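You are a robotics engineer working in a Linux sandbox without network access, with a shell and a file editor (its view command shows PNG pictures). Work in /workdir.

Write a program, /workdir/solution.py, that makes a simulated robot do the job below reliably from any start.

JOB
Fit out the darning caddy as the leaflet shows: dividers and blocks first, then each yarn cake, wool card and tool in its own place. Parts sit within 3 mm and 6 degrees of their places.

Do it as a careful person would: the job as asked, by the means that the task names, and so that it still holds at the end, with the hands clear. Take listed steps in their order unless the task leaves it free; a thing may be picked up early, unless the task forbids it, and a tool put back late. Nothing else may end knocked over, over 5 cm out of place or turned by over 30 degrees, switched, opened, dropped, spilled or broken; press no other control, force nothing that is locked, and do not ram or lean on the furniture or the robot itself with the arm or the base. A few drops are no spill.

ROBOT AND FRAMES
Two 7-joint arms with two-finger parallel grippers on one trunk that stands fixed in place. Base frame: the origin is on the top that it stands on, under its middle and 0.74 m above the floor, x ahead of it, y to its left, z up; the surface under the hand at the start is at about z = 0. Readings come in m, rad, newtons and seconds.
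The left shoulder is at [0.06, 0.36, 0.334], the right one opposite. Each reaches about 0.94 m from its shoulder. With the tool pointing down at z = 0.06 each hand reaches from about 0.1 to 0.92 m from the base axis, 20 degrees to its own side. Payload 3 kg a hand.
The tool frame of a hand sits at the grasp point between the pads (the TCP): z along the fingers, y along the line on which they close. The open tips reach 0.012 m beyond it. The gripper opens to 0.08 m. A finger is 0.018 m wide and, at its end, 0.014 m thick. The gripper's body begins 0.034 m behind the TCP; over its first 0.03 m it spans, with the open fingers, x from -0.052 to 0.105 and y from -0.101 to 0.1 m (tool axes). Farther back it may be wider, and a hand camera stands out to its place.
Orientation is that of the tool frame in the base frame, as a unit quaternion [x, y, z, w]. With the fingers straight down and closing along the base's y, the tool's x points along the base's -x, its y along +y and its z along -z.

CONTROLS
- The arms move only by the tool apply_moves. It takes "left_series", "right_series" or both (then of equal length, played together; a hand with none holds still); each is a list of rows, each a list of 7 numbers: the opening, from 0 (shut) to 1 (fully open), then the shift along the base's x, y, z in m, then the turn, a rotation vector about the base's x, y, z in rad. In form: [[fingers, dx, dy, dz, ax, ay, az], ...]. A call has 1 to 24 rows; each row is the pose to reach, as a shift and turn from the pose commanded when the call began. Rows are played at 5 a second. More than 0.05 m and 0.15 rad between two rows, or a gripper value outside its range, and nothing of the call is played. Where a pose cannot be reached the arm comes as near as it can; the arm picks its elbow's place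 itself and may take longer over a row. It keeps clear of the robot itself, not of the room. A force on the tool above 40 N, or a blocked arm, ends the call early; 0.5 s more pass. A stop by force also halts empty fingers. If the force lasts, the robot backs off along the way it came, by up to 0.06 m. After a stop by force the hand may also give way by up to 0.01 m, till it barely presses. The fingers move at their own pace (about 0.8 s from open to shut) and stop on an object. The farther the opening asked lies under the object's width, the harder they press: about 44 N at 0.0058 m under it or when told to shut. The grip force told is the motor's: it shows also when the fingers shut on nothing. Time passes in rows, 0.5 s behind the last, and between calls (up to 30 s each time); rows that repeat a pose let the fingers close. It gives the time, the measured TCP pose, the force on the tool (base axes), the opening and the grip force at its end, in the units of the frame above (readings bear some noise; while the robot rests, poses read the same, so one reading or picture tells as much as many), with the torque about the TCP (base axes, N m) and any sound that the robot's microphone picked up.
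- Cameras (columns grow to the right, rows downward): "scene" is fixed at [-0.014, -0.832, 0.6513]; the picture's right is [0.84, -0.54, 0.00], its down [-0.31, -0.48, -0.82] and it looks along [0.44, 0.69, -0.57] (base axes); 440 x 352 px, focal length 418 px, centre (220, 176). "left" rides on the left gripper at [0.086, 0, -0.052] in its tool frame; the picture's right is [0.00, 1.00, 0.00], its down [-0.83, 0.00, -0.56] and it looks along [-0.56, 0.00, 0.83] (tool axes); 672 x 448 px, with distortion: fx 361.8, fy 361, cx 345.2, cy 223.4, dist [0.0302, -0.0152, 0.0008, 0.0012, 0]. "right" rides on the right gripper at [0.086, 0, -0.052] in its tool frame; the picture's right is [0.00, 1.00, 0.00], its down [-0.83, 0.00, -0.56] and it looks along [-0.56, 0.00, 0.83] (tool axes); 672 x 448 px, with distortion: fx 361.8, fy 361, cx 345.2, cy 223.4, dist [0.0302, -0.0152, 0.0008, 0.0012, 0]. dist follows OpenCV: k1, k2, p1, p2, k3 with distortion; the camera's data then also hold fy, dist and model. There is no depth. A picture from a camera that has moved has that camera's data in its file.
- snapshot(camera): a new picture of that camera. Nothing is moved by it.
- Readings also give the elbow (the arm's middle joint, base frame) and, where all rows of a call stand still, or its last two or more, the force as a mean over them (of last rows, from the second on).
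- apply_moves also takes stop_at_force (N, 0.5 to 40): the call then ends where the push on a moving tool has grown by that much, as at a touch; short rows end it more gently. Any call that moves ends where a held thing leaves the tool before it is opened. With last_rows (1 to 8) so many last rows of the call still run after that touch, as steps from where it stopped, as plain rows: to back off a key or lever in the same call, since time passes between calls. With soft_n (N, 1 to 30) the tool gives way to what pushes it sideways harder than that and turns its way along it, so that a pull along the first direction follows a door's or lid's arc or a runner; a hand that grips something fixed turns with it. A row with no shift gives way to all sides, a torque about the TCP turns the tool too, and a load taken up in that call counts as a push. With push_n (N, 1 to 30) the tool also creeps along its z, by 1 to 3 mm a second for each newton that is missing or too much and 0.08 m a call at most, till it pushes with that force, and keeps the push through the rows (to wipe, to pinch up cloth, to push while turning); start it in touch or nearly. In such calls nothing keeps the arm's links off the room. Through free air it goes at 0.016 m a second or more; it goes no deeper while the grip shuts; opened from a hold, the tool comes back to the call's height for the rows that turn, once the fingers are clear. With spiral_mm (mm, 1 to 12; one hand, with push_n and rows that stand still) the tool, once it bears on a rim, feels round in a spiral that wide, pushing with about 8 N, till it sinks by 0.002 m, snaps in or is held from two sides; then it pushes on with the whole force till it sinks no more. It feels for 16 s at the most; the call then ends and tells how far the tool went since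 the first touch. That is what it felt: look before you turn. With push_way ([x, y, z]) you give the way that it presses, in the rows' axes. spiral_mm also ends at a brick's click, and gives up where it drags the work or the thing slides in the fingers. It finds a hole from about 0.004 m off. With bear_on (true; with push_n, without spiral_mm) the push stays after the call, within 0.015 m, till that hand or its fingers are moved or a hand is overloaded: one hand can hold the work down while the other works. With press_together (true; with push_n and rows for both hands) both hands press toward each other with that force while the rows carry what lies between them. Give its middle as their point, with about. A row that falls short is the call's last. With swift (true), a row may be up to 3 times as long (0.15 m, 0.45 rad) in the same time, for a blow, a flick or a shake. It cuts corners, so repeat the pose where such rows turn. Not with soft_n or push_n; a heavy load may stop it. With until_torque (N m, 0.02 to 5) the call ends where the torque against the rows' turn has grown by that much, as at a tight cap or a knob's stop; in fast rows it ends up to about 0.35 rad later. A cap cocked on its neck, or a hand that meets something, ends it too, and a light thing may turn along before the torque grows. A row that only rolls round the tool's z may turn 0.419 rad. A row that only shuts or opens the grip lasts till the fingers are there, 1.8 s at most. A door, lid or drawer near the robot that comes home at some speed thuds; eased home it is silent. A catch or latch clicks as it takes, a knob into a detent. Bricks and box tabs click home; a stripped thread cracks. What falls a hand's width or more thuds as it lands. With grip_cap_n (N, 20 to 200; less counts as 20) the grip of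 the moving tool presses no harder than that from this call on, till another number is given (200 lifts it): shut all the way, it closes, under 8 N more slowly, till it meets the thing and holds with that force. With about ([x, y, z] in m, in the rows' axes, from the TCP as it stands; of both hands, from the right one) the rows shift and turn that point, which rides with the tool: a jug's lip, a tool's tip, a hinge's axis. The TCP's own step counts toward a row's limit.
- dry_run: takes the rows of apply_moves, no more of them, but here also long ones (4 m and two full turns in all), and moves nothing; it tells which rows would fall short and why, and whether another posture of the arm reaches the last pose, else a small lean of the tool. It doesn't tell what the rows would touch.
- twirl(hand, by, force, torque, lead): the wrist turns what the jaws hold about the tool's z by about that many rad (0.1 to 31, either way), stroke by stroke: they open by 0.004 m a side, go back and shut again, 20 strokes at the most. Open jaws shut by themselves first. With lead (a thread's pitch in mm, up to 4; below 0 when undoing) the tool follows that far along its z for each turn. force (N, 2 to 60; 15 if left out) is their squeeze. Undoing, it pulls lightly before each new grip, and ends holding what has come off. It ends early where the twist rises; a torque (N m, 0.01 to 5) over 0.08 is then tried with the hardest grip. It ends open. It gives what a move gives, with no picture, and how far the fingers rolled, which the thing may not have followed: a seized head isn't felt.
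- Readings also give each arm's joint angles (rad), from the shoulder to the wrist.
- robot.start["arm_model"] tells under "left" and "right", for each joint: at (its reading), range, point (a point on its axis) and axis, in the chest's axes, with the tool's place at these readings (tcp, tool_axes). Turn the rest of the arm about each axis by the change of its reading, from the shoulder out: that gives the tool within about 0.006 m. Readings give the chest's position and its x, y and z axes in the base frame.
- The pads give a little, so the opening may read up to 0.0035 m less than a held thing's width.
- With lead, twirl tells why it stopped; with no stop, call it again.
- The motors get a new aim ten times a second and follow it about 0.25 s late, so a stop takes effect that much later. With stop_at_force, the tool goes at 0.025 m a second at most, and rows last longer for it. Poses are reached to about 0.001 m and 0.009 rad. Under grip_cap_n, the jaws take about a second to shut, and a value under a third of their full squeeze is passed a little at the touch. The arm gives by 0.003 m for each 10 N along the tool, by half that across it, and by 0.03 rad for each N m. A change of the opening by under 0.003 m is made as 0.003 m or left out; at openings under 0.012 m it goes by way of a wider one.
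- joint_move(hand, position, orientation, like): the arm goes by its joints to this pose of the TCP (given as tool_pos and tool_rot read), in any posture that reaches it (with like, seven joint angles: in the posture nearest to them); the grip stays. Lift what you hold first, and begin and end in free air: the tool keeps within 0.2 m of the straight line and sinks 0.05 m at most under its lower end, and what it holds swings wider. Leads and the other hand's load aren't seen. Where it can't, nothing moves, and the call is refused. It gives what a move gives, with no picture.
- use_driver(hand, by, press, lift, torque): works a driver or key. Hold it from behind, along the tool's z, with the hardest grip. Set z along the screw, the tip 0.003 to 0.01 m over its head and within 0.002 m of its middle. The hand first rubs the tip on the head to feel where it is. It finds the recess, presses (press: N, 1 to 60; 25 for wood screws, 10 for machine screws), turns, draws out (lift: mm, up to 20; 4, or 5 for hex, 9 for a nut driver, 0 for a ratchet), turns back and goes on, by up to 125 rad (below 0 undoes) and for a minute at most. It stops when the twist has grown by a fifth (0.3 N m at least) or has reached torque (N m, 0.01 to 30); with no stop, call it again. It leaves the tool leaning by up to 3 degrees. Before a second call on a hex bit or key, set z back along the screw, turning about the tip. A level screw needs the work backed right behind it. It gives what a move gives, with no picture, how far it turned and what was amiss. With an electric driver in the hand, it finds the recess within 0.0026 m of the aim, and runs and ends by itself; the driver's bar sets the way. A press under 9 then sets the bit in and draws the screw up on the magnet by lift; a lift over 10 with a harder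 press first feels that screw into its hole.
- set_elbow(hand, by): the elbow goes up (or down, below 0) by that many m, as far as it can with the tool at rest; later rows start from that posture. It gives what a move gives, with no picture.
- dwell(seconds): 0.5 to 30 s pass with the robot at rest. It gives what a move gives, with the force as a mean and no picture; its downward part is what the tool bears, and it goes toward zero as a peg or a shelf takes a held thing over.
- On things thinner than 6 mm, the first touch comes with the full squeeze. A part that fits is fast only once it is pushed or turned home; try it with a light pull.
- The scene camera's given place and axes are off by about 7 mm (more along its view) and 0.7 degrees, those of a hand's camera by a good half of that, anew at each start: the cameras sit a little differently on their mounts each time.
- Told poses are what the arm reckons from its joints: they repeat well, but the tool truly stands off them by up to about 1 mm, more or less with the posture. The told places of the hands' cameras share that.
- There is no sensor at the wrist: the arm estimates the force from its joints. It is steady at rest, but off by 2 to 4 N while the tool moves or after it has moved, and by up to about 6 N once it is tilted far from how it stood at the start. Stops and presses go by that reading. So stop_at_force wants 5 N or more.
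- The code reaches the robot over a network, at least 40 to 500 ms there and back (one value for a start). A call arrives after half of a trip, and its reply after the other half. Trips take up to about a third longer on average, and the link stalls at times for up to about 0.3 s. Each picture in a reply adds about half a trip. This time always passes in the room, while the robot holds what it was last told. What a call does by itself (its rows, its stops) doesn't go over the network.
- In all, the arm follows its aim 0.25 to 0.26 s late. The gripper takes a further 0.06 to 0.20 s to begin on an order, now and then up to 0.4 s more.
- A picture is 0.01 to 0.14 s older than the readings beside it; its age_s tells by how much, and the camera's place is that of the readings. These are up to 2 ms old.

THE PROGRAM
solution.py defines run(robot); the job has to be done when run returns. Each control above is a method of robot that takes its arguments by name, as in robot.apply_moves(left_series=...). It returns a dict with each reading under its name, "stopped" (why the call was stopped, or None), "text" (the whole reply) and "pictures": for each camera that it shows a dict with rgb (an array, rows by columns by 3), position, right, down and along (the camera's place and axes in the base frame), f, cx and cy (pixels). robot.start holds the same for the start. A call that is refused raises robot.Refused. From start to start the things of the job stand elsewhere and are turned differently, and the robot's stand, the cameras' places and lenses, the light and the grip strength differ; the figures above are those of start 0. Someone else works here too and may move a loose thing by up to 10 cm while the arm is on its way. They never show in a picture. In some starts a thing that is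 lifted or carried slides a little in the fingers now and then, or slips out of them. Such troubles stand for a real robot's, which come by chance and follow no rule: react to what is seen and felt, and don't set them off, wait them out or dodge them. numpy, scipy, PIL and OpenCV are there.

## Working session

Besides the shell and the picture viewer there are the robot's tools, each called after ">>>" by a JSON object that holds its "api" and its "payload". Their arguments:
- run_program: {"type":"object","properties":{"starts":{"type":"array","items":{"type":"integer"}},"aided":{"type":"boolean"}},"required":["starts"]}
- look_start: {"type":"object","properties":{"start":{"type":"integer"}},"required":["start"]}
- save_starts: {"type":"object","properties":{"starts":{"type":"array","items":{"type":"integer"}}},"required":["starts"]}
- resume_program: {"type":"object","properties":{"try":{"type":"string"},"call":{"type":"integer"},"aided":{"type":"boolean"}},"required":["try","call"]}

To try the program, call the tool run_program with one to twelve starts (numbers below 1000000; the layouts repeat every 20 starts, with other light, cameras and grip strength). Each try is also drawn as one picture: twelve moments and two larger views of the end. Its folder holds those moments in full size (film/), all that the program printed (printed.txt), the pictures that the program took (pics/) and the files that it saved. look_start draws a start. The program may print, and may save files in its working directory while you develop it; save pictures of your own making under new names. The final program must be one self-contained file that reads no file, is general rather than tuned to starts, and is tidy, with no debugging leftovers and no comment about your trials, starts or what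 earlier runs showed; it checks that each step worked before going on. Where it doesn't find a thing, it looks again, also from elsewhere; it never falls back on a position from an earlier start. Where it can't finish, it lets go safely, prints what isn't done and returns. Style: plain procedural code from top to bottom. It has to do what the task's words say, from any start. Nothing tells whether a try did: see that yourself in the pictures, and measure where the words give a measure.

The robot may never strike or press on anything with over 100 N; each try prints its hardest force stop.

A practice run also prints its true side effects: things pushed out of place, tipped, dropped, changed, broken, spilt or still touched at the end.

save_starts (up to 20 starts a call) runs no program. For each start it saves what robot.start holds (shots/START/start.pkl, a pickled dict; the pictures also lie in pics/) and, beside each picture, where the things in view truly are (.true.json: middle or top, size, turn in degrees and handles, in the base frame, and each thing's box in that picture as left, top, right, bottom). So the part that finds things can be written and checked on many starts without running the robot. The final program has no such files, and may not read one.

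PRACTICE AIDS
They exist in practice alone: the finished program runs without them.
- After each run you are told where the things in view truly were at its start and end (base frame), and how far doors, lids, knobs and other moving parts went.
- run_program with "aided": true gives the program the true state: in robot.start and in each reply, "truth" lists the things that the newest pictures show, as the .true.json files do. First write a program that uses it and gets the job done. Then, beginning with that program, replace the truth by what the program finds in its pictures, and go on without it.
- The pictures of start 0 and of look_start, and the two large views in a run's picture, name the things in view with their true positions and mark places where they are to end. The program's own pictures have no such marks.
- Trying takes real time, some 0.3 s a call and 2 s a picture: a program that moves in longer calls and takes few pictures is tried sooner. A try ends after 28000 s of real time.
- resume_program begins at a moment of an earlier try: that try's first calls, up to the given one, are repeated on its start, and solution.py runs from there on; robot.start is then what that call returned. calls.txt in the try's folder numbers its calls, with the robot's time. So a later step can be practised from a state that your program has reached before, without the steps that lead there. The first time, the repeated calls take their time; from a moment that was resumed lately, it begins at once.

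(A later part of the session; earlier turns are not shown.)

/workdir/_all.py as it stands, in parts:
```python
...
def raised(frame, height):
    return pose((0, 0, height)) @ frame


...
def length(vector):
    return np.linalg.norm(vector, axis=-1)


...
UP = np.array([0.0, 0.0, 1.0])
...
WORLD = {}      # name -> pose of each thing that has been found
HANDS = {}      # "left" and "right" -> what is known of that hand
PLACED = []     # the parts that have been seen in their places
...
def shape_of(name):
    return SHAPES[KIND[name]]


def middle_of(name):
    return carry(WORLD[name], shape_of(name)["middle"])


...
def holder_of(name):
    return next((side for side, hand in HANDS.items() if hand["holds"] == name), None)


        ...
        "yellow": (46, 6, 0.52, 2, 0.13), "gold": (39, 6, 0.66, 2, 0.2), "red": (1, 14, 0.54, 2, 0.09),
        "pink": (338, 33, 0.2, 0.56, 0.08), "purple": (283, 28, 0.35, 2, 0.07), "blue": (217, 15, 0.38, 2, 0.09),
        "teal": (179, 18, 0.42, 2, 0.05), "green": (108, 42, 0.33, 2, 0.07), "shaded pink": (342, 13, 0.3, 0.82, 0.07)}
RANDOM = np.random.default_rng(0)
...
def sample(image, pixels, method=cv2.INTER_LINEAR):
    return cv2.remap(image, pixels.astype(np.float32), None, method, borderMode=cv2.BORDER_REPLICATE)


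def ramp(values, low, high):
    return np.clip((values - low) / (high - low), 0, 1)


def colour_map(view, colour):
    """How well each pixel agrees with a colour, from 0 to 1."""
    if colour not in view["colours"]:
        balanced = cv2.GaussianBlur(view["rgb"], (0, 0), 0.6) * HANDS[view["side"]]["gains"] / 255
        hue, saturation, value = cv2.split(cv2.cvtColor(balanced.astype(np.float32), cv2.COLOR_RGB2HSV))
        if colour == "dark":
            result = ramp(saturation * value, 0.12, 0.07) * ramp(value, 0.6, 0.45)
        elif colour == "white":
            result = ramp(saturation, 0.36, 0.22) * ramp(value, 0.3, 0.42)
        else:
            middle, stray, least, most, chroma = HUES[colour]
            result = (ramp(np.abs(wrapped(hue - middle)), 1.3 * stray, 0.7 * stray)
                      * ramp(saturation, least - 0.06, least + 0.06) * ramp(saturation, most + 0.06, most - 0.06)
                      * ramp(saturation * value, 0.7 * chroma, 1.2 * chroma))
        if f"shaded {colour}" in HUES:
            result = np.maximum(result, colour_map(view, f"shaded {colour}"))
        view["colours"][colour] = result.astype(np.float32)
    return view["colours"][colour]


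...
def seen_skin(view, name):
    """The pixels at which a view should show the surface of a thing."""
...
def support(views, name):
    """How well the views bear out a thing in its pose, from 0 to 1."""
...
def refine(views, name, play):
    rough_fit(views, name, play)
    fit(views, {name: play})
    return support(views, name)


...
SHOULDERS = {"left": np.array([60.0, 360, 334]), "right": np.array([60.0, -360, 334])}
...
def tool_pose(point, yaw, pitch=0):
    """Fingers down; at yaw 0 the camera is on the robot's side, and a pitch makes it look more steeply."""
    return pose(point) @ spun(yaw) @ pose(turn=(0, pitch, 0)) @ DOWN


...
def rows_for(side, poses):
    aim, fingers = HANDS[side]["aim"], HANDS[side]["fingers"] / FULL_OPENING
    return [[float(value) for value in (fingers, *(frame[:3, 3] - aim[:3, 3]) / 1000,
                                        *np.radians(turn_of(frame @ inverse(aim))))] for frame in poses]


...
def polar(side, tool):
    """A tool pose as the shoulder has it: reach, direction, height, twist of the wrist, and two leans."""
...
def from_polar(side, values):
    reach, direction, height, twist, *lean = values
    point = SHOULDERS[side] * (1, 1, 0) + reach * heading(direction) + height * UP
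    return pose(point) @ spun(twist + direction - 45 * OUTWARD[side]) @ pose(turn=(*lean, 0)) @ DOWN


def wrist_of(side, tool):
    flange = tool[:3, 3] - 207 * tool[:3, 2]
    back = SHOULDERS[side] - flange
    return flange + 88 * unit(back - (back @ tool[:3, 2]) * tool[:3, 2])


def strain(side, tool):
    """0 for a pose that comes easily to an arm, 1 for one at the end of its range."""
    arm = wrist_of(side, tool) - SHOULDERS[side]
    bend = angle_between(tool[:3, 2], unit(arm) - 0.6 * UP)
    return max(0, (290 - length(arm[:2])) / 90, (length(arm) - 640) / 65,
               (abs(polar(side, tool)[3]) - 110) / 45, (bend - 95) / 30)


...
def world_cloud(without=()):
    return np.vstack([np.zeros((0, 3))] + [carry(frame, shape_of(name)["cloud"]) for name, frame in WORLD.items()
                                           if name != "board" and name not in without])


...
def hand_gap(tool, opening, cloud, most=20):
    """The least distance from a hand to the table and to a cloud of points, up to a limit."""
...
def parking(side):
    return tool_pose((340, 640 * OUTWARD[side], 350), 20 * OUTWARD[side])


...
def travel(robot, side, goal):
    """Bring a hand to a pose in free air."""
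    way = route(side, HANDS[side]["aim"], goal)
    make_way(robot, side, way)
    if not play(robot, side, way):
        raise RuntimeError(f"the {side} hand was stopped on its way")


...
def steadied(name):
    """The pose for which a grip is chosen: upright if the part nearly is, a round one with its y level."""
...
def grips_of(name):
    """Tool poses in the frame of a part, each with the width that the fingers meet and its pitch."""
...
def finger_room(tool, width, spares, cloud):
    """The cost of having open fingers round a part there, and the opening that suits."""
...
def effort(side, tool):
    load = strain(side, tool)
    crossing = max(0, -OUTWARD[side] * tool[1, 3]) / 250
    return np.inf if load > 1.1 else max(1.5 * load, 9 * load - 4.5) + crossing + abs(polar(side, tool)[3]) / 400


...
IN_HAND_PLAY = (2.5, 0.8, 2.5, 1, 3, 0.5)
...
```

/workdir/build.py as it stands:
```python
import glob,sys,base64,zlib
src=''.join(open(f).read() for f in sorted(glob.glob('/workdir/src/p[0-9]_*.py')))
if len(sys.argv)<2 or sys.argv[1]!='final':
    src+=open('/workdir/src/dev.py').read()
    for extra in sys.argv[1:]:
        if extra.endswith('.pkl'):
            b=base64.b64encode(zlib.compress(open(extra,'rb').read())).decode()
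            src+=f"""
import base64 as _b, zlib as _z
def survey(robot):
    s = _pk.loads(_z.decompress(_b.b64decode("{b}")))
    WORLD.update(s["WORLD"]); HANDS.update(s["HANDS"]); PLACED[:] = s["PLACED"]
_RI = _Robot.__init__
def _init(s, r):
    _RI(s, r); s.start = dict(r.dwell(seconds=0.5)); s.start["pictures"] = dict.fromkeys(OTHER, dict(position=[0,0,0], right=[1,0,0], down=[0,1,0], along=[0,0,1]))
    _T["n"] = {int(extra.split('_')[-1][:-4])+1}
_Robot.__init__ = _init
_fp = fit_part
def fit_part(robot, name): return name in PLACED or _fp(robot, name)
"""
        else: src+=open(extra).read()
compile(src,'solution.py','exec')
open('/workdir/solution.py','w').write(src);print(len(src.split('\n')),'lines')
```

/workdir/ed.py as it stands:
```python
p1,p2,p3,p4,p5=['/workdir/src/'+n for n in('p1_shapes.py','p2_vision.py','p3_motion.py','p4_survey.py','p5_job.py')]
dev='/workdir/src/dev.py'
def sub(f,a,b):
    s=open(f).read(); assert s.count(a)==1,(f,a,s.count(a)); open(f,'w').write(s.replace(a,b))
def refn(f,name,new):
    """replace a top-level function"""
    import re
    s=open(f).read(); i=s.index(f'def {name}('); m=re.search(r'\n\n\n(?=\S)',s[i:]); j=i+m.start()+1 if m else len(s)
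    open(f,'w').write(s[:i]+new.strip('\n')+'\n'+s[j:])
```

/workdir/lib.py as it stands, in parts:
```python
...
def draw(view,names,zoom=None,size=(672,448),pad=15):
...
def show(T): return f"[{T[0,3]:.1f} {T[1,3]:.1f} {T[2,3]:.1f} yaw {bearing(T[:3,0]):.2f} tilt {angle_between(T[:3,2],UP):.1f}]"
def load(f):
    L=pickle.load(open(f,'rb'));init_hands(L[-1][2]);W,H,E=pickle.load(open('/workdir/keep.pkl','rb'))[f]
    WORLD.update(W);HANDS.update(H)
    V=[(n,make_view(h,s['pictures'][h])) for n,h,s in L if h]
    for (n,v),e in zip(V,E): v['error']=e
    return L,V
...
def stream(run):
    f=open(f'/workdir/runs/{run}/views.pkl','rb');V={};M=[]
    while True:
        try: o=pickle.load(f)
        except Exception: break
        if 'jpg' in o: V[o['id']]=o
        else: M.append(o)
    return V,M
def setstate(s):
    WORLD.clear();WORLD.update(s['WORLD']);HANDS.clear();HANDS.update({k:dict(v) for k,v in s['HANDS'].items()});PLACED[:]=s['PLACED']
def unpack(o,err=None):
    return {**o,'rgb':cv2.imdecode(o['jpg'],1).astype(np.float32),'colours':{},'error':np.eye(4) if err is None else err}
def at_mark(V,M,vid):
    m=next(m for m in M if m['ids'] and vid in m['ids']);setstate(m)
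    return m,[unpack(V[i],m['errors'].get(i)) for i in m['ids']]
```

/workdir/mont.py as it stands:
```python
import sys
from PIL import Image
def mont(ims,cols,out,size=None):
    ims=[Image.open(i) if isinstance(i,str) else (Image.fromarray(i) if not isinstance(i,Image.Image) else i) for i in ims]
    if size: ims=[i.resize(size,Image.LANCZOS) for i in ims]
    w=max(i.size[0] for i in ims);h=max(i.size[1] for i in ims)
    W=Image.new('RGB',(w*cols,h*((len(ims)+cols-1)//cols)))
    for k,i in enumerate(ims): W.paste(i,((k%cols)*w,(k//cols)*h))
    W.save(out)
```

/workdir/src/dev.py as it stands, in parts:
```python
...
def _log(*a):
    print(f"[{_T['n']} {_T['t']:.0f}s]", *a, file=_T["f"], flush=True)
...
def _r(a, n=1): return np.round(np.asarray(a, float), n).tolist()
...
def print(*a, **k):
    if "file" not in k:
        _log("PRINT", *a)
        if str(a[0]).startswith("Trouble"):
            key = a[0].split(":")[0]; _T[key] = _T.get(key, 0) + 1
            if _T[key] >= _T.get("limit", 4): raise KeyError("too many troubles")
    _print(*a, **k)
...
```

```bash
cd /workdir && cat > t1.py <<'E'
from lib import *
import sys
def hsv(view,pix):
    b=cv2.GaussianBlur(view['rgb'],(0,0),0.6)*HANDS[view['side']]['gains']/255
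    return cv2.cvtColor(sample(b.astype(np.float32),pix[None]),cv2.COLOR_RGB2HSV)[0]
def q(a): return np.percentile(a,[15,50,85],axis=0).T.round(2).tolist()
for run in ['016_start5','016_start10','016_start11','016_start13','015_start7','016_start8']:
    V,M=stream(run)
    print(run)
    for m in M:
        if m['ids'] and m['tag'].endswith('latch hook'):
            setstate(m)
            for i in m['ids']:
                v=unpack(V[i],m['errors'].get(i)); p=seen_skin(v,'latch hook'); b=seen_skin(v,'board'); w=seen_skin(v,'caddy')
                if len(p): print('  ',m['tag'][:5],i,len(p),'white',q(hsv(v,p)[:,1:]),'board',q(hsv(v,b)[:,1:]) if len(b) else None, 'wood',q(hsv(v,w)[:,1:]) if len(w) else None)
E
python3 t1.py | cut -c1-230 | sed 's/0\.\([0-9][0-9]\)[0-9]*/.\1/g' | awk 'NR<=60'
```

```text
016_start5
   still 153 67 white [[.17, .28, .64], [.26, .33, .38]] board [[.23, .65, .82], [.05, .09, .16]] wood None
   still 160 66 white [[.16, .26, .66], [.23, .33, .38]] board [[.17, 0.5, .83], [.06, .11, .17]] wood None
   still 167 74 white [[.04, .17, .45], [.22, .32, .37]] board [[.15, .47, .79], [.05, .11, .19]] wood None
016_start10
   still 142 72 white [[.05, .14, .33], [.31, .37, .45]] board [[.04, .16, .38], [.02, .03, .11]] wood None
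   measu 144 96 white [[.12, .16, .23], [.28, .35, .39]] board [[.05, 0.1, .36], [.02, 0.1, .21]] wood [[.72, .87, .92], [.02, .09, .26]]
   measu 145 65 white [[.17, 0.2, .27], [.26, .31, .34]] board [[.05, .05, .53], [.07, 0.2, .28]] wood [[.69, .95, .98], [.11, .18, .35]]
   measu 146 96 white [[.13, .17, 0.3], [.27, .36, .42]] board [[.06, .11, .49], [.03, .09, .25]] wood [[.68, .88, .97], [.04, .12, .26]]
   measu 147 65 white [[.12, .21, .33], [.22, .29, .36]] board [[.05, .05, .64], [.06, .22, .28]] wood [[.63, .95, .98], [.11, .18, .39]]
   measu 148 96 white [[.14, .18, 0.3], [.25, .34, 0.4]] board [[.05, .09, .44], [.02, .08, .22]] wood [[.71, .87, .97], [.02, .11, .24]]
   measu 149 64 white [[.12, .22, .37], [.22, 0.3, .35]] board [[.05, .06, .66], [.07, .24, .32]] wood [[.62, .96, .98], [.13, 0.2, .44]]
   measu 150 96 white [[.13, .18, 0.3], [.26, .35, .41]] board [[.06, 0.1, .49], [.02, .08, .23]] wood [[.73, 0.9, .96], [.03, .11, .25]]
   measu 151 64 white [[.14, .22, .35], [.21, 0.3, .37]] board [[.05, .05, .63], [.07, .24, .31]] wood [[.64, .95, .98], [.13, 0.2, .43]]
   measu 152 95 white [[.13, .18, .28], [.26, .34, .39]] board [[.06, 0.1, .45], [.03, .08, .22]] wood [[0.7, .89, .98], [.03, .11, .24]]
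   measu 153 64 white [[.13, .23, .36], [.21, 0.3, .37]] board [[.05, .06, .65], [.07, .24, .31]] wood [[.64, .95, .98], [.12, 0.2, .43]]
   measu 154 95 white [[.14, .19, .41], [.22, .34, 0.4]] board [[.06, 0.1, .53], [.03, .05, .24]] wood [[.77, .91, .96], [.03, .12, .24]]
   measu 155 62 white [[.15, .26, .48], [.15, .24, 0.3]] board [[.05, .05, .63], [.05, 0.2, .26]] wood [[.64, .96, .98], [0.1, .16, .37]]
   measu 156 67 white [[.07, .15, .27], [.27, .35, .42]] board [[.06, .09, .44], [.04, .14, .25]] wood [[.66, .85, .96], [.02, 0.1, .28]]
   measu 157 78 white [[.13, .18, .33], [.25, .35, 0.4]] board [[.04, .05, .49], [.07, 0.2, .29]] wood [[.74, .96, .98], [.12, .19, .34]]
016_start11
   still 145 73 white [[.05, .14, .29], [.35, .45, .51]] board [[.08, .17, .48], [.06, .11, 0.2]] wood None
   measu 147 98 white [[0.1, .15, 0.2], [.38, .47, .51]] board [[.05, .09, .42], [.05, .19, .29]] wood [[.68, .85, .95], [.03, .15, .34]]
   measu 148 63 white [[.11, .14, 0.2], [.34, .36, .41]] board [[.03, .07, .58], [.06, .17, .28]] wood [[.72, .94, .97], [.09, .19, .32]]
   measu 149 97 white [[.12, .15, .28], [.32, .43, 0.5]] board [[.05, .08, .51], [.04, .14, 0.3]] wood [[.71, .89, .97], [.04, .13, .32]]
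   measu 150 63 white [[0.1, .17, .33], [.26, .32, .37]] board [[.03, .06, .56], [.06, .21, .31]] wood [[.67, .94, .97], [0.1, 0.2, .39]]
   measu 151 97 white [[.12, .16, .33], [.31, .44, 0.5]] board [[.05, .11, .56], [.05, .14, .33]] wood [[.71, .92, .99], [.06, .14, .32]]
   measu 152 59 white [[.11, .22, .49], [0.2, .31, .35]] board [[.03, .07, .56], [.05, .22, 0.3]] wood [[.66, .94, .97], [0.1, 0.2, 0.4]]
   measu 153 62 white [[.08, .14, .26], [.31, .42, 0.5]] board [[.05, .08, .37], [.06, 0.2, .32]] wood [[.58, .83, .94], [.04, .22, .35]]
   measu 154 78 white [[.06, .12, .26], [.24, .34, .39]] board [[.03, .07, .56], [.06, .18, .28]] wood [[.74, .94, .98], [.09, .19, .31]]
016_start13
   still 150 57 white [[.05, .12, .26], [.38, .51, .66]] board [[.03, .05, .55], [.08, .28, .32]] wood [[.56, 0.7, .84], [.23, .26, 0.3]]
   measu 152 82 white [[.04, .09, .25], [.29, .52, .65]] board [[.04, .11, .83], [.03, .24, .32]] wood [[.48, .79, .95], [0.2, .28, 0.7]]
   measu 153 75 white [[.22, .24, .28], [.63, .68, .77]] board [[.03, .07, .72], [.12, .46, .52]] wood [[.41, .83, 0.9], [.29, .35, .84]]
   measu 154 81 white [[.05, .14, 0.3], [.28, .51, .61]] board [[.04, .07, .84], [.02, .25, .34]] wood [[.49, .76, .92], [.23, .28, 0.7]]
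   measu 155 70 white [[.22, .28, .36], [.39, .51, .63]] board [[.03, .08, .73], [.11, .41, .45]] wood [[.44, .86, .92], [.25, 0.3, .68]]
   measu 156 83 white [[.05, .15, .31], [.28, .48, 0.6]] board [[.04, .08, .83], [.02, .24, .33]] wood [[.49, .81, .93], [.22, .29, 0.7]]
   measu 157 66 white [[.23, .28, .42], [.33, 0.5, .62]] board [[.03, .07, .77], [.11, .42, .47]] wood [[.44, .86, .91], [.27, .32, .68]]
   measu 158 56 white [[.04, .09, .19], [.35, .51, .66]] board [[.05, .08, .83], [.03, .24, .33]] wood [[.48, .71, .92], [.22, .33, .72]]
   measu 159 85 white [[.19, .25, .36], [.39, .55, .64]] board [[.03, .08, .66], [0.1, .39, .44]] wood [[.43, .86, .92], [.24, .29, .76]]
015_start7
   still 152 78 white [[.04, 0.1, .18], [.34, .44, 0.5]] board [[.05, .09, .32], [.04, .22, 0.3]] wood None
   measu 154 94 white [[.06, .11, .16], [.42, 0.5, .53]] board [[.04, .06, .12], [.07, .28, .32]] wood [[.61, .84, .95], [.09, .23, .48]]
   measu 155 64 white [[.06, 0.1, .17], [.47, .54, .57]] board [[.07, .12, .31], [.07, .21, .36]] wood [[.74, .91, .96], [.17, .24, .33]]
   measu 156 94 white [[.06, .12, .22], [.37, .49, .55]] board [[.04, .07, .11], [.14, .31, .36]] wood [[.69, .88, 1.0], [.01, .18, 0.4]]
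   measu 157 63 white [[.05, .12, 0.2], [.36, .43, .48]] board [[.07, .12, 0.3], [.06, 0.2, .37]] wood [[.75, .91, .96], [.18, .25, .34]]
   measu 158 94 white [[.06, .12, .21], [.33, .44, .49]] board [[.04, .06, .13], [.11, .28, .32]] wood [[.73, .86, .98], [.02, .16, .36]]
   measu 159 63 white [[.04, .12, .19], [.34, .41, .46]] board [[.07, .12, 0.3], [.05, .19, .34]] wood [[.76, .92, .96], [.16, .23, .31]]
   measu 160 94 white [[.06, .13, .26], [.25, .39, .45]] board [[.05, .06, .14], [.08, .26, .31]] wood [[0.8, .99, 1.0], [0.0, .07, .23]]
   measu 161 59 white [[.07, .14, .29], [.25, .41, .46]] board [[.07, .12, .29], [.05, .19, .37]] wood [[.75, 0.9, .96], [.17, .24, .33]]
   measu 162 73 white [[.03, .08, .16], [.37, 0.5, .59]] board [[.05, .08, .12], [0.1, .29, .33]] wood [[.53, .79, .97], [.11, .29, .53]]
   measu 163 78 white [[.02, .07, .18], [.35, .46, 0.5]] board [[.08, .13, .34], [.07, .19, .34]] wood [[.75, .92, .96], [.16, .24, .32]]
016_start8
```

```bash
cd /workdir && cat > t2.py <<'E'
from lib import *
out=[]
for run,i in (('016_start5',153),('016_start5',167),('016_start10',142),('016_start10',151)):
    V,M=stream(run); m,vs=at_mark(V,M,i); v=[x for x in vs if x['id']==i][0]
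    v2=dict(v); v2['rgb']=255*(v['rgb']/255)**0.6
    out+=[draw(v2,[],size=(504,336)),draw(v2,['latch hook'],['latch hook'],size=(504,336),pad=40)]
mont(out,2,'v/a.png',(504,336))
E
python3 t2.py
```

```text
(no output)
```

View /workdir/v/a.png

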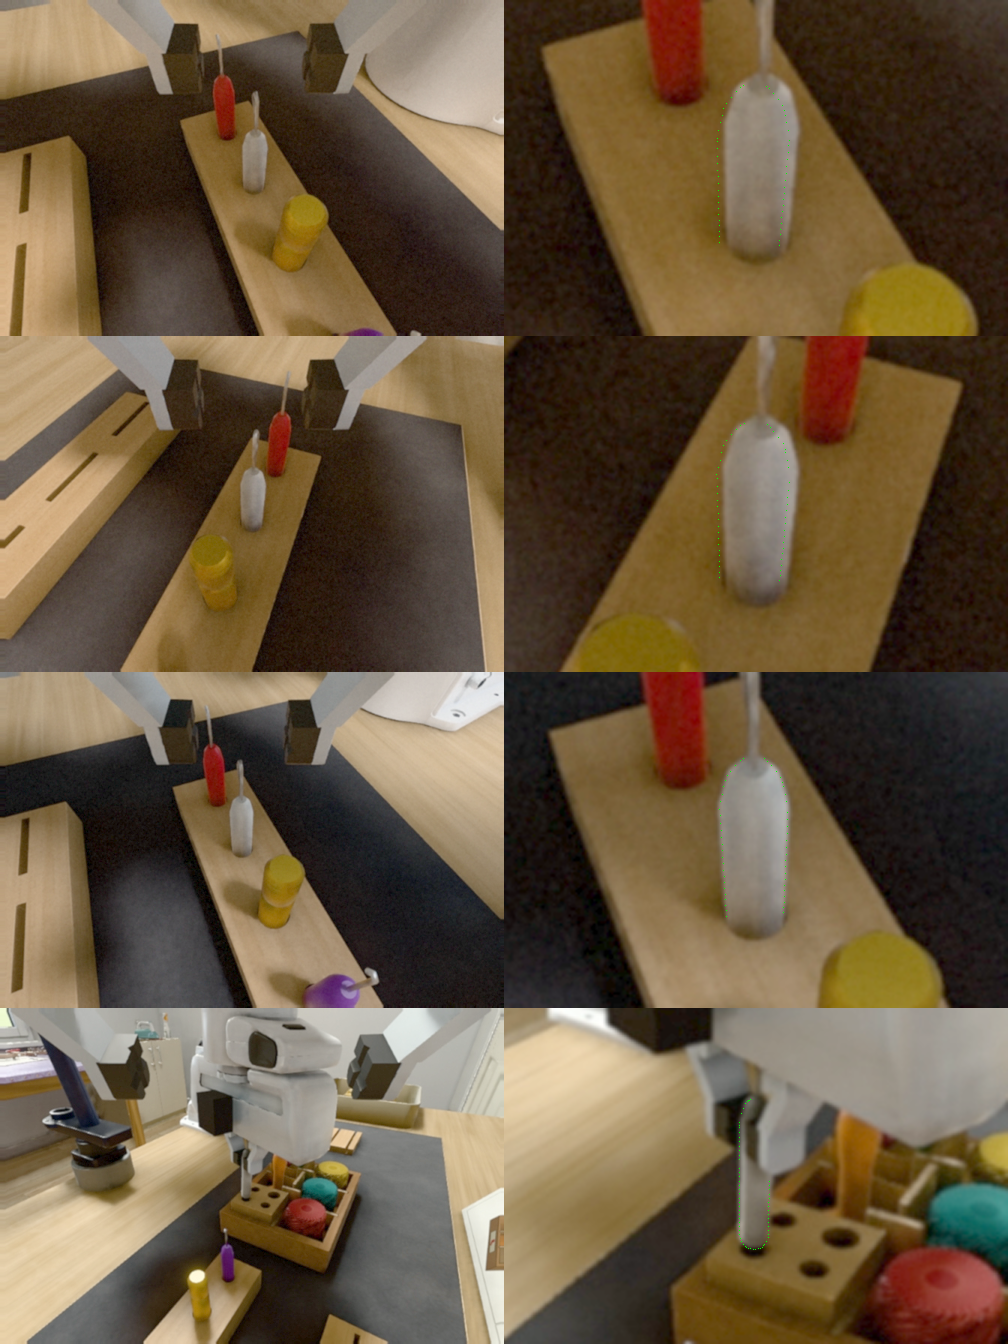

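```bash
cd /workdir && cat > t2.py <<'E'
from lib import *
out=[]
V,M=stream('016_start5')
ids=[m['ids'] for m in M if m['ids'] and m['tag'].endswith('pink card')]
print(ids)
for i in [ids[0][0],*ids[3],ids[-1][0]]:
    m,vs=at_mark(V,M,i); v=[x for x in vs if x['id']==i][0]
    v2=dict(v); v2['rgb']=255*(v['rgb']/255)**0.6
    v3=dict(v); v3['rgb']=255*np.dstack([colour_map(v,'pink')]*3)
    out+=[draw(v2,['pink card'],['pink card'],size=(504,336),pad=40),draw(v3,['pink card'],['pink card'],size=(504,336),pad=40)]
mont(out,2,'v/a.png',(504,336))
E
python3 t2.py
```

```text
[[129], [131, 132], [133, 134], [135, 136], [137, 138], [139, 140]]
```

View /workdir/v/a.png

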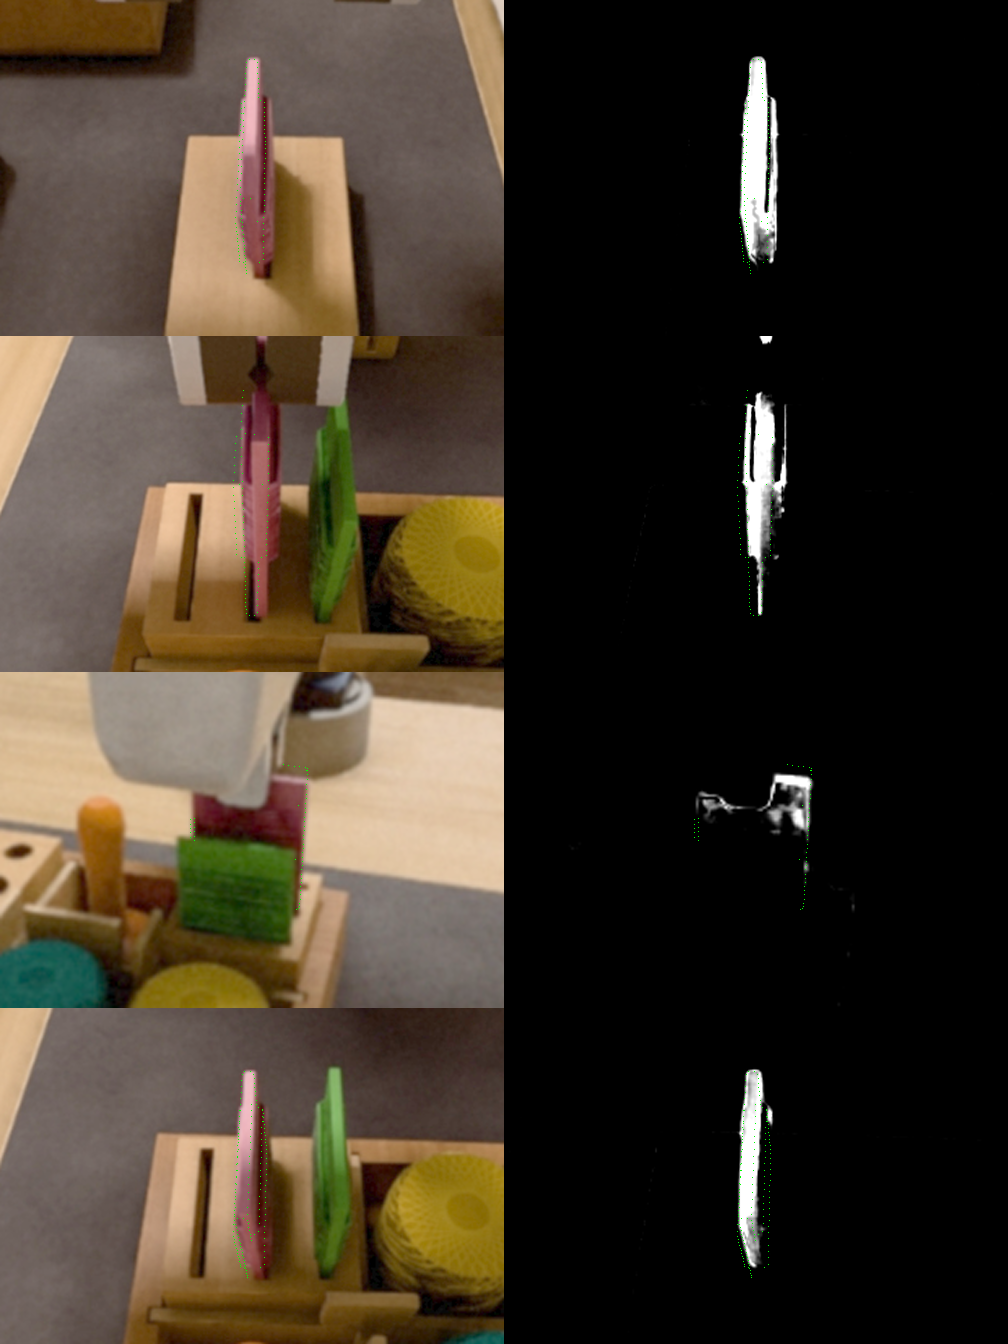

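```bash
cd /workdir && cat > t1.py <<'E'
from lib import *
import sys
runs=['016_start5','016_start10','016_start11','016_start13','015_start7','015_start6','015_start9']
for name in sys.argv[1:]:
  for run in runs:
    V,M=stream(run); out=[]
    for m in M:
        if m['ids'] and m['tag'].endswith(name):
            setstate(m); vs=[unpack(V[i],m['errors'].get(i)) for i in m['ids']]
            s0=support(vs,name); f=WORLD[name]
            s=refine(vs,name,IN_HAND_PLAY if holder_of(name) else (1,1,.2,1,1,1))
            out.append(f"{m['tag'][0]}{s0:.2f}>{s:.2f}({length(WORLD[name][:3,3]-f[:3,3]):.1f})".replace('0.','.'))
    print(run,' '.join(out))
E
python3 - <<'E'
from ed import *
sub(p2,'''"pink": (338, 33, 0.2, 0.56, 0.08)''','''"pink": (338, 33, 0.2, 0.64, 0.07)''')
sub(p2,'''"shaded pink": (342, 13, 0.3, 0.82, 0.07)''','''"shaded pink": (345, 15, 0.3, 2, 0.04)''')
sub(p2,'''result = ramp(saturation, 0.36, 0.22) * ramp(value, 0.3, 0.42)''','''result = (ramp(saturation + 0.35 * value, 0.64, 0.5)
                      * (0.6 * ramp(value, 0.12, 0.24) + 0.4 * ramp(value, 0.3, 0.55)))''')
E
python3 t1.py 'pink card' 'latch hook'
```

```text
016_start5 s.38>.47(1.1) m.32>.43(2.7) m.29>.28(.2) m.24>.24(.3) m.22>.23(.6) m.24>.24(.3)
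016_start10 s.55>.56(.4) m.54>.54(.1) m.42>.42(.3) m.40>.38(.5) m.49>.49(.0)
016_start11 s.44>.50(1.8) m.60>.56(.1) m.53>.54(.2) m.54>.59(.1) m.52>.53(.0) m.50>.50(.3)
016_start13 s.33>.48(1.6) m.52>.50(.2) m.47>.47(.2) m.40>.40(.1) m.42>.42(.0) m.48>.48(.0) m.41>.41(.3)
015_start7 s.52>.58(1.5) m.63>.63(.0) m.58>.52(3.0) m.52>.52(.1) m.51>.52(.3)
015_start6 s.52>.62(1.5) m.63>.62(.0) m.55>.57(.1) m.63>.66(.4) m.59>.60(.7)
015_start9 s.46>.46(.9) m.62>.65(.2) m.47>.50(.9) m.56>.58(.2) m.54>.51(.8)
016_start5 s.07>.59(2.0) s.07>.58(2.4) s.08>.62(1.5)
016_start10 s.72>.72(.1) m.61>.62(.4) m.60>.60(.3) m.58>.57(.4) m.56>.55(.6) m.57>.56(.4) m.46>.46(.2) m.73>.72(.2)
016_start11 s.83>.83(.0) m.82>.82(.2) m.71>.71(.6) m.63>.63(.6) m.76>.76(.0)
016_start13 s.78>.77(.7) m.79>.79(.6) m.71>.71(.1) m.61>.62(.1) m.81>.81(.0)
015_start7 s.83>.83(.6) m.50>.59(1.1) m.58>.65(1.2) m.55>.65(1.4) m.55>.55(.7) m.67>.67(.2)
015_start6 
015_start9 
```

```bash
cd /workdir && cat > t3.py <<'E'
from lib import *
setstate(pickle.load(open('runs/016_start8/state_374.pkl','rb')))
name='mushroom'; print(show(WORLD[name]), middle_of(name), PLACED)
for n in WORLD: print(n, show(WORLD[n]))
cloud, own, start = world_cloud([name]), shape_of(name)["cloud"], steadied(name)
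for grip,width,pitch in grips_of(name)[:60:3]:
    print(pitch, (start@grip)[:3,3], (start@grip)[:3,2], finger_room(start @ grip, width, (24, 14, 7), cloud), round(hand_gap(raised(grip, 500), width + 7, own + 500 * UP),1), [round(effort(s,start@grip),1) for s in HANDS])
E
python3 t3.py; grep -n "dry_run\|PLAN\|PART\|PRINT" runs/016_start17/trace.txt | tail -22 | cut -c1-330
```

```text
[451.4 -411.8 27.2 yaw 94.00 tilt 103.6] [ 451.71 -452.63   17.35] ['long divider', 'left short divider', 'right short divider', 'slotted block', 'drilled block', 'teal cake', 'red cake', 'yellow cake']
caddy [355.0 70.0 8.0 yaw -0.15 tilt 0.1]
leaflet [580.0 65.9 1.7 yaw -0.06 tilt 55.0]
board [385.9 69.1 -0.7 yaw -0.19 tilt 0.2]
first stand [474.3 -187.7 8.7 yaw -0.02 tilt 0.1]
second stand [344.7 -167.8 9.6 yaw -0.04 tilt 0.1]
basket [366.1 683.8 -0.0 yaw -0.12 tilt 0.0]
slotted block [322.9 129.6 16.3 yaw 0.04 tilt 0.4]
drilled block [322.8 9.7 16.3 yaw -0.12 tilt 0.2]
rack [338.5 360.3 9.0 yaw -0.10 tilt 0.1]
long divider [355.0 70.0 16.1 yaw -90.19 tilt 0.2]
left short divider [354.7 100.1 16.1 yaw 179.80 tilt 0.2]
right short divider [355.7 39.8 16.3 yaw 179.78 tilt 0.1]
teal cake [386.7 70.7 15.2 yaw -146.73 tilt 1.0]
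red cake [386.1 11.3 15.2 yaw 23.19 tilt 0.8]
yellow cake [388.0 129.4 15.7 yaw -14.70 tilt 0.5]
mushroom [451.4 -411.8 27.2 yaw 94.00 tilt 103.6]
green card [474.2 -185.6 12.9 yaw 89.37 tilt 2.3]
pink card [474.2 -119.3 13.0 yaw -90.05 tilt 2.3]
blue card [474.0 -251.5 12.9 yaw 89.73 tilt 2.2]
latch hook [344.6 -192.2 13.2 yaw 0.23 tilt 0.0]
crochet hook [345.0 -103.7 13.0 yaw 0.69 tilt 0.4]
loom pick [344.9 -236.7 13.0 yaw -0.50 tilt 0.2]
needle case [344.2 -147.1 12.8 yaw -0.53 tilt 0.7]
-65 [ 451.83 -470.13   13.13] [-0.    0.2   0.98] (inf, None) 3.6 [inf, inf]
-50 [ 451.83 -470.13   13.13] [-0.    0.45  0.9 ] (inf, None) 3.6 [inf, inf]
-35 [ 451.83 -470.13   13.13] [-0.    0.66  0.75] (inf, None) 3.6 [inf, inf]
-20 [ 451.83 -470.13   13.13] [-0.01  0.83  0.55] (inf, None) 3.6 [inf, inf]
-5 [ 451.83 -470.13   13.13] [-0.01  0.95  0.32] (inf, None) 3.7 [inf, inf]
10 [ 451.83 -470.13   13.13] [-0.01  1.    0.06] (inf, None) 3.6 [inf, np.float64(2.7)]
25 [ 451.83 -470.13   13.13] [-0.01  0.98 -0.2 ] (inf, None) 3.6 [inf, np.float64(0.7)]
40 [ 451.83 -470.13   13.13] [-0.01  0.9  -0.45] (inf, None) 3.6 [inf, np.float64(0.2)]
55 [ 451.83 -470.13   13.13] [-0.01  0.75 -0.66] (inf, None) 3.6 [inf, np.float64(0.2)]
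-65 [ 451.83 -470.13   13.13] [-0.    0.62 -0.78] (inf, None) 3.6 [inf, np.float64(0.6)]
-50 [ 451.83 -470.13   13.13] [-0.01  0.8  -0.59] (inf, None) 3.6 [inf, np.float64(0.6)]
-35 [ 451.83 -470.13   13.13] [-0.01  0.93 -0.37] (inf, None) 3.6 [inf, np.float64(0.6)]
-20 [ 451.83 -470.13   13.13] [-0.01  0.99 -0.11] (inf, None) 3.6 [inf, np.float64(1.1)]
-5 [ 451.83 -470.13   13.13] [-0.01  0.99  0.15] (inf, None) 3.7 [inf, np.float64(4.0)]
10 [ 451.83 -470.13   13.13] [-0.01  0.92  0.4 ] (inf, None) 3.6 [inf, inf]
25 [ 451.83 -470.13   13.13] [-0.01  0.78  0.62] (inf, None) 3.6 [inf, inf]
40 [ 451.83 -470.13   13.13] [-0.    0.59  0.8 ] (inf, None) 3.6 [inf, inf]
55 [ 451.83 -470.13   13.13] [-0.    0.37  0.93] (inf, None) 3.6 [inf, inf]
-65 [ 451.89 -477.9    11.25] [-0.    0.2   0.98] (inf, None) 3.6 [inf, inf]
-50 [ 451.89 -477.9    11.25] [-0.    0.45  0.9 ] (inf, None) 3.6 [inf, inf]
83:[191 325s]   reply dry_run right hand would fall short: row 3, 4, 5, 6, 7, 8, 9, 10, 11, 12, 13, 14, 15, 16, 17, 18, 19, 20 (row 3: joint 7 at its end (1 is at the shoulder); short by 0.029 m and 1.222 rad; no clear posture reaches the last pose from here; it does with the tool turned b
84:[192 325s]   reply dry_run right hand would fall short: row 3, 4, 5, 6, 7, 8, 9, 10, 11, 12, 13, 14, 15, 16, 17, 18, 19, 20 (row 3: the arm would meet the robot's body; short by 0.029 m and 1.187 rad; no clear posture reaches the last pose from here; it does with the tool turned by [0.2
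85:[193 325s]   reply dry_run right hand would fall short: row 3, 4, 5, 6, 7, 8, 9, 10, 11, 12, 13, 14, 15, 16, 17, 18, 19, 20 (row 3: joint 7 at its end (1 is at the shoulder); short by 0.027 m and 1.1 rad; no clear posture reaches the last pose from here; it does with the tool turned by 
86:[194 325s]   reply dry_run right hand would fall short: row 3, 4, 5, 6, 7, 8, 9, 10, 11, 12, 13, 14, 15, 16, 17, 18, 19, 20 (row 3: joint 7 at its end (1 is at the shoulder); short by 0.025 m and 1.012 rad; no clear posture reaches the last pose from here; it does with the tool turned b
87:[194 325s] PRINT Trouble with the right short divider: neither hand can take the right short divider as it lies.
89:[217 389s]   reply dry_run right hand would fall short: row 4, 5, 6, 7, 8, 9, 10, 11, 12, 13, 14, 16, 17, 18, 19, 20 (row 4: the arm would meet the other arm; short by 0.124 m and 0.401 rad; another posture of the arm reaches the last pose)
90:[218 389s]   reply dry_run right hand would fall short: row 3, 4, 5, 6, 7, 8, 9, 10, 11, 12, 13, 14, 16, 17, 18, 19, 20 (row 3: the arm would meet the other arm; short by 0.006 m and 0.017 rad; another posture of the arm reaches the last pose)
91:[219 389s]   reply dry_run right hand would fall short: row 3, 4, 5, 6, 7, 8, 9, 10, 11, 12, 13, 16, 17, 18, 19, 20 (row 3: the arm would meet the other arm; short by 0.01 m and 0.035 rad; another posture of the arm reaches the last pose)
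92:[220 389s]   reply dry_run right hand would fall short: row 4, 5, 6, 7, 8, 9, 10, 11, 12, 13, 14, 15, 16, 17, 18, 19, 20 (row 4: the arm would meet the other arm; short by 0.109 m and 0.349 rad; another posture of the arm reaches the last pose)
93:[221 389s]   reply dry_run right hand would fall short: row 3, 4, 5, 6, 7, 8, 9, 10, 11, 12, 13, 14, 15, 16, 17, 18, 19, 20 (row 3: joint 7 at its end (1 is at the shoulder); short by 0.029 m and 1.222 rad; another posture of the arm reaches the last pose)
94:[222 389s]   reply dry_run right hand would fall short: row 3, 4, 5, 6, 7, 8, 9, 10, 11, 12, 13, 14, 15, 16, 17, 18, 19, 20 (row 3: the arm would meet the robot's body; short by 0.028 m and 1.152 rad; another posture of the arm reaches the last pose)
95:[223 389s]   reply dry_run right hand would fall short: row 3, 4, 5, 6, 7, 8, 9, 10, 11, 12, 13, 14, 15, 16, 17, 18, 19, 20 (row 3: the arm would meet the robot's body; short by 0.026 m and 1.065 rad; another posture of the arm reaches the last pose)
96:[224 389s]   reply dry_run right hand would fall short: row 3, 4, 5, 6, 7, 8, 9, 10, 11, 12, 13, 14, 15 (row 3: the arm would meet the robot's body; short by 0.024 m and 0.977 rad; another posture of the arm reaches the last pose)
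97:[225 389s]   reply dry_run right hand would fall short: row 4, 5, 6, 7, 8, 9, 10, 11, 12, 13, 14, 15, 16, 17, 18, 19, 20 (row 4: the arm would meet the other arm; short by 0.124 m and 0.401 rad; another posture of the arm reaches the last pose)
98:[226 389s]   reply dry_run right hand would fall short: row 3, 4, 5, 6, 7, 8, 9, 10, 11, 12, 13, 14, 15, 16, 17, 18, 19, 20 (row 3: the arm would meet the other arm; short by 0.004 m and 0.017 rad; no clear posture reaches the last pose from here; it does with the tool turned by [0.0, 0
99:[227 389s]   reply dry_run right hand would fall short: row 4, 5, 6, 7, 8, 9, 10, 11, 12, 13, 14, 15, 16, 17, 18, 19, 20 (row 4: the arm would meet the other arm; short by 0.134 m and 0.471 rad; no clear posture reaches the last pose from here; it does with the tool turned by [0.0, 0.22
100:[228 389s]   reply dry_run right hand would fall short: row 4, 5, 6, 7, 8, 9, 10, 11, 12, 13, 14, 15, 16, 17, 18, 19, 20 (row 4: the arm would meet the other arm; short by 0.109 m and 0.349 rad; another posture of the arm reaches the last pose)
101:[229 389s]   reply dry_run right hand would fall short: row 3, 4, 5, 6, 7, 8, 9, 10, 11, 12, 13, 14, 15, 16, 17, 18, 19, 20 (row 3: joint 7 at its end (1 is at the shoulder); short by 0.029 m and 1.222 rad; no clear posture reaches the last pose from here; it does with the tool turned b
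102:[230 389s]   reply dry_run right hand would fall short: row 3, 4, 5, 6, 7, 8, 9, 10, 11, 12, 13, 14, 15, 16, 17, 18, 19, 20 (row 3: the arm would meet the robot's body; short by 0.029 m and 1.187 rad; no clear posture reaches the last pose from here; it does with the tool turned by [0.2
103:[231 389s]   reply dry_run right hand would fall short: row 3, 4, 5, 6, 7, 8, 9, 10, 11, 12, 13, 14, 15, 16, 17, 18, 19, 20 (row 3: joint 7 at its end (1 is at the shoulder); short by 0.027 m and 1.1 rad; no clear posture reaches the last pose from here; it does with the tool turned by 
104:[232 389s]   reply dry_run right hand would fall short: row 3, 4, 5, 6, 7, 8, 9, 10, 11, 12, 13, 14, 15, 16, 17, 18, 19, 20 (row 3: the arm would meet the robot's body; short by 0.025 m and 1.012 rad; no clear posture reaches the last pose from here; it does with the tool turned by [0.2
105:[232 389s] PRINT Trouble with the right short divider: neither hand can take the right short divider as it lies.
```

```bash
cd /workdir && cat > t3.py <<'E'
from lib import *
setstate(pickle.load(open('runs/016_start17/state_137.pkl','rb')))
for n in WORLD:
    if 'divider' in n or n in('rack','caddy','basket'): print(n, show(WORLD[n]))
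name='right short divider'
cloud, own, start = world_cloud([name]), shape_of(name)["cloud"], steadied(name)
for grip,width,pitch in grips_of(name)[:14]:
    t=start@grip
    print(pitch, t[:3,3], t[:3,2], finger_room(t, width, (24, 14, 7), cloud), round(strain('left',t),2), wrist_of('left',t)-SHOULDERS['left'], polar('left',t))
import json
d=pickle.load(open(glob.glob('shots/*/start.pkl')[0],'rb'))
print(json.dumps(d['arm_model']['left'])[:1800])
E
python3 t3.py; grep -n "PLAN" runs/016_start17/trace.txt | cut -c1-300
```

```text
caddy [303.8 117.9 10.0 yaw 0.19 tilt 0.2]
basket [323.9 734.3 -0.0 yaw -0.06 tilt 0.0]
rack [289.1 408.9 11.1 yaw 0.33 tilt 0.2]
long divider [303.6 117.2 18.0 yaw -89.79 tilt 0.2]
left short divider [303.1 147.6 17.7 yaw -179.74 tilt 0.7]
right short divider [250.9 408.4 14.1 yaw 90.36 tilt 0.4]
0 [250.96 408.67  55.06] [-0.  0. -1.] (np.float64(0.0), 28.0) 2.01 [105.69  26.94 -71.94] [197.07  14.3   55.06 121.07   0.     0.  ]
-10 [250.96 408.67  55.06] [-0.    0.17 -0.98] (np.float64(0.0), 28.0) 2.07 [103.19  12.94 -74.95] [197.07  14.3   55.06 121.07  -0.   -10.  ]
10 [250.96 408.67  55.06] [ 0.   -0.17 -0.98] (np.float64(0.0), 28.0) 1.88 [112.2   45.51 -68.27] [197.07  14.3   55.06 121.07  -0.    10.  ]
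-20 [250.96 408.67  55.06] [-0.    0.34 -0.94] (np.float64(0.0), 28.0) 2.04 [106.23  -1.44 -76.69] [197.07  14.3   55.06 121.07  -0.   -20.  ]
20 [250.96 408.67  55.06] [ 0.   -0.34 -0.94] (np.float64(0.0), 28.0) 1.68 [119.81  70.17 -66.64] [197.07  14.3   55.06 121.07   0.    20.  ]
-30 [250.96 408.67  55.06] [-0.    0.5  -0.87] (np.float64(0.0), 28.0) 1.94 [113.14 -20.47 -79.55] [197.07  14.3   55.06 121.07  -0.   -30.  ]
30 [250.96 408.67  55.06] [ 0.   -0.5  -0.87] (np.float64(0.0), 28.0) 1.43 [126.65  99.45 -69.47] [197.07  14.3   55.06 121.07  -0.    30.  ]
0 [250.96 408.67  55.06] [ 0. -0. -1.] (np.float64(0.0), 28.0) 2.01 [105.69  26.94 -71.94] [197.07  14.3   55.06 -58.93  -0.     0.  ]
-10 [250.96 408.67  55.06] [ 0.   -0.17 -0.98] (np.float64(0.0), 28.0) 1.88 [112.2   45.51 -68.27] [197.07  14.3   55.06 -58.93  -0.   -10.  ]
10 [250.96 408.67  55.06] [-0.    0.17 -0.98] (np.float64(0.0), 28.0) 2.07 [103.19  12.94 -74.95] [197.07  14.3   55.06 -58.93   0.    10.  ]
-20 [250.96 408.67  55.06] [ 0.   -0.34 -0.94] (np.float64(0.0), 28.0) 1.68 [119.81  70.17 -66.64] [197.07  14.3   55.06 -58.93  -0.   -20.  ]
20 [250.96 408.67  55.06] [-0.    0.34 -0.94] (np.float64(0.0), 28.0) 2.04 [106.23  -1.44 -76.69] [197.07  14.3   55.06 -58.93   0.    20.  ]
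-30 [250.96 408.67  55.06] [ 0.   -0.5  -0.87] (np.float64(0.0), 28.0) 1.43 [126.65  99.45 -69.47] [197.07  14.3   55.06 -58.93  -0.   -30.  ]
30 [250.96 408.67  55.06] [-0.    0.5  -0.87] (np.float64(0.0), 28.0) 1.94 [113.14 -20.47 -79.55] [197.07  14.3   55.06 -58.93   0.    30.  ]
{"at": [0.00279, -0.17506, 0.30805, 2.43177, 0.06702, 0.8779, 0.26267], "range": [[-2.86234, 2.86234], [-1.72788, 1.72788], [-2.86234, 2.86234], [0.10472, 3.03687], [-2.86234, 2.86234], [-0.57596, 3.12414], [-3.64774, 2.07694]], "point": [[0.06, 0.36, 0.0], [0.06, 0.36, 0.0], [0.005, 0.3602, 0.3112], [0.0823, 0.3349, 0.3249], [0.4169, 0.2391, 0.143], [0.4169, 0.2391, 0.143], [0.5019, 0.2163, 0.036]], "axis": [[0.0, 0.0, -1.0], [0.0029, 1.0, 0.0], [0.1742, -0.0005, -0.9847], [0.3014, 0.952, 0.0528], [-0.7431, 0.1998, 0.6387], [0.2607, 0.9654, 0.0013], [-0.0005, -0.0012, 1.0]], "slides": [false, false, false, false, false, false, false], "tcp": [0.502, 0.2164, -0.064], "tool_axes": [[-1.0, 0.0012, -0.0005], [0.0012, 1.0, 0.0012], [0.0005, 0.0012, -1.0]]}
27:[60 131s] PLAN long divider [328.1 409.9 13.0 yaw -90.0 tilt 0.4] right cost 4.8 open 28.0 rel 18.0 drop 0 final True grip [0.0, 0.0, 42.0] pitch 20 take [815.0, 71.0, 55.0, -26.0, -0.0, -20.0] leave [539.0, 63.0, 60.0, -18.0, -0.0, -20.0]
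41:[105 203s] PLAN left short divider [289.4 408.5 14.5 yaw 90.0 tilt 0.2] right cost 5.4 open 18.0 rel 18.0 drop 0 final True grip [-17.0, 0.0, 32.0] pitch 10 take [786.0, 73.0, 46.0, -28.0, 0.0, -10.0] leave [572.0, 63.0, 51.0, 72.0, 0.0, -10.0]
```

```bash
cd /workdir && cat > c1.py <<'E'
def fit_part(robot, name):
    if name in PLACED: return True
    def ask(side, take):
        stops = [HANDS[side]["aim"], raised(take, 110), take, raised(take, 110)]
        way = [from_polar(side, row) for first, last in zip(stops, stops[1:]) for row in np.linspace(polar(side, first), polar(side, last), 7)[1:]]
        r = robot._r.dry_run(**{f"{side}_series": rows_for(side, way)})["text"]
        return " ".join(l for l in r.split("\n") if side in l)[:330]
    travel(robot, "right", parking("right"))
    travel(robot, "left", parking("left"))
    for grip, w, pitch in grips_of(name)[7:14]:
        _log("L", pitch, ask("left", steadied(name) @ grip))
    for y in (330, 360, 390, 410):
        for x in (250, 290, 330):
            _log("L0", x, y, ask("left", tool_pose((x, y, 55), -90))[:200])
    travel(robot, "left", tool_pose((130, 770, 380), 60))
    for grip, w, pitch in grips_of(name)[:14]:
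        if abs(polar("right", steadied(name) @ grip)[3]) < 110:
            _log("R", pitch, ask("right", steadied(name) @ grip))
    return False
def withdraw(robot): pass
E
python3 build.py runs/016_start17/state_137.pkl c1.py
```

```text
1744 lines
```

>>> {"api": "resume_program", "payload": {"try": "016_start17", "call": 137}}

```text
start 17: the program ran to its end; ended at 273 s after 32 calls; force stops 0; side effects: none; picture: runs/017_start17/film.png
truly, at the start (base frame, m): long divider middle [0.328, 0.41, 0.039], turned -90.0 degrees; short divider middle [0.29, 0.41, 0.038], turned -90.0 degrees; short divider middle [0.252, 0.41, 0.038], turned -90.0 degrees; yarn cake middle [0.42, 0.377, 0.033], turned -105.0 degrees; yarn cake middle [0.507, 0.488, 0.033], turned -45.0 degrees; yarn cake middle [0.392, 0.26, 0.033], turned -80.0 degrees; slotted block middle [0.472, 0.2, 0.031], turned -101.0 degrees; drilled block middle [0.448, 0.02, 0.031], turned -138.0 degrees; small darning mushroom middle [0.492, -0.194, 0.051], turned 174.0 degrees; darning wool card middle [0.423, -0.201, 0.044], turned -90.0 degrees; darning wool card middle [0.423, -0.069, 0.044], turned -90.0 degrees; darning wool card middle [0.423, -0.135, 0.044], turned -90.0 degrees; short loom pick middle [0.295, -0.186, 0.058], turned -90.0 degrees; short crochet hook middle [0.295, -0.054, 0.058], turned -90.0 degrees; latch hook middle [0.295, -0.142, 0.058], turned -90.0 degrees; needle case middle [0.295, -0.098, 0.05], turned -90.0 degrees
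truly, at the end (base frame, m): long divider middle [0.305, 0.12, 0.043], turned -90.0 degrees; short divider middle [0.305, 0.15, 0.042], turned 0.0 degrees; short divider middle [0.251, 0.41, 0.038], turned -90.0 degrees; yarn cake middle [0.392, 0.26, 0.033], turned -80.0 degrees; slotted block middle [0.472, 0.2, 0.031], turned -101.0 degrees; drilled block middle [0.448, 0.02, 0.031], turned -138.0 degrees; small darning mushroom middle [0.492, -0.194, 0.051], turned 174.0 degrees; darning wool card middle [0.423, -0.201, 0.044], turned -90.0 degrees; darning wool card middle [0.423, -0.069, 0.044], turned -90.0 degrees; darning wool card middle [0.423, -0.135, 0.044], turned -90.0 degrees; short loom pick middle [0.295, -0.186, 0.058], turned -90.0 degrees; short crochet hook middle [0.295, -0.054, 0.058], turned -90.0 degrees; latch hook middle [0.295, -0.142, 0.058], turned -90.0 degrees; needle case middle [0.295, -0.098, 0.05], turned -90.0 degrees
Not done: right short divider, slotted block, drilled block, teal cake, red cake, yellow cake, mushroom, green card, pink card, blue card, latch hook, crochet hook, loom pick, needle case.
```

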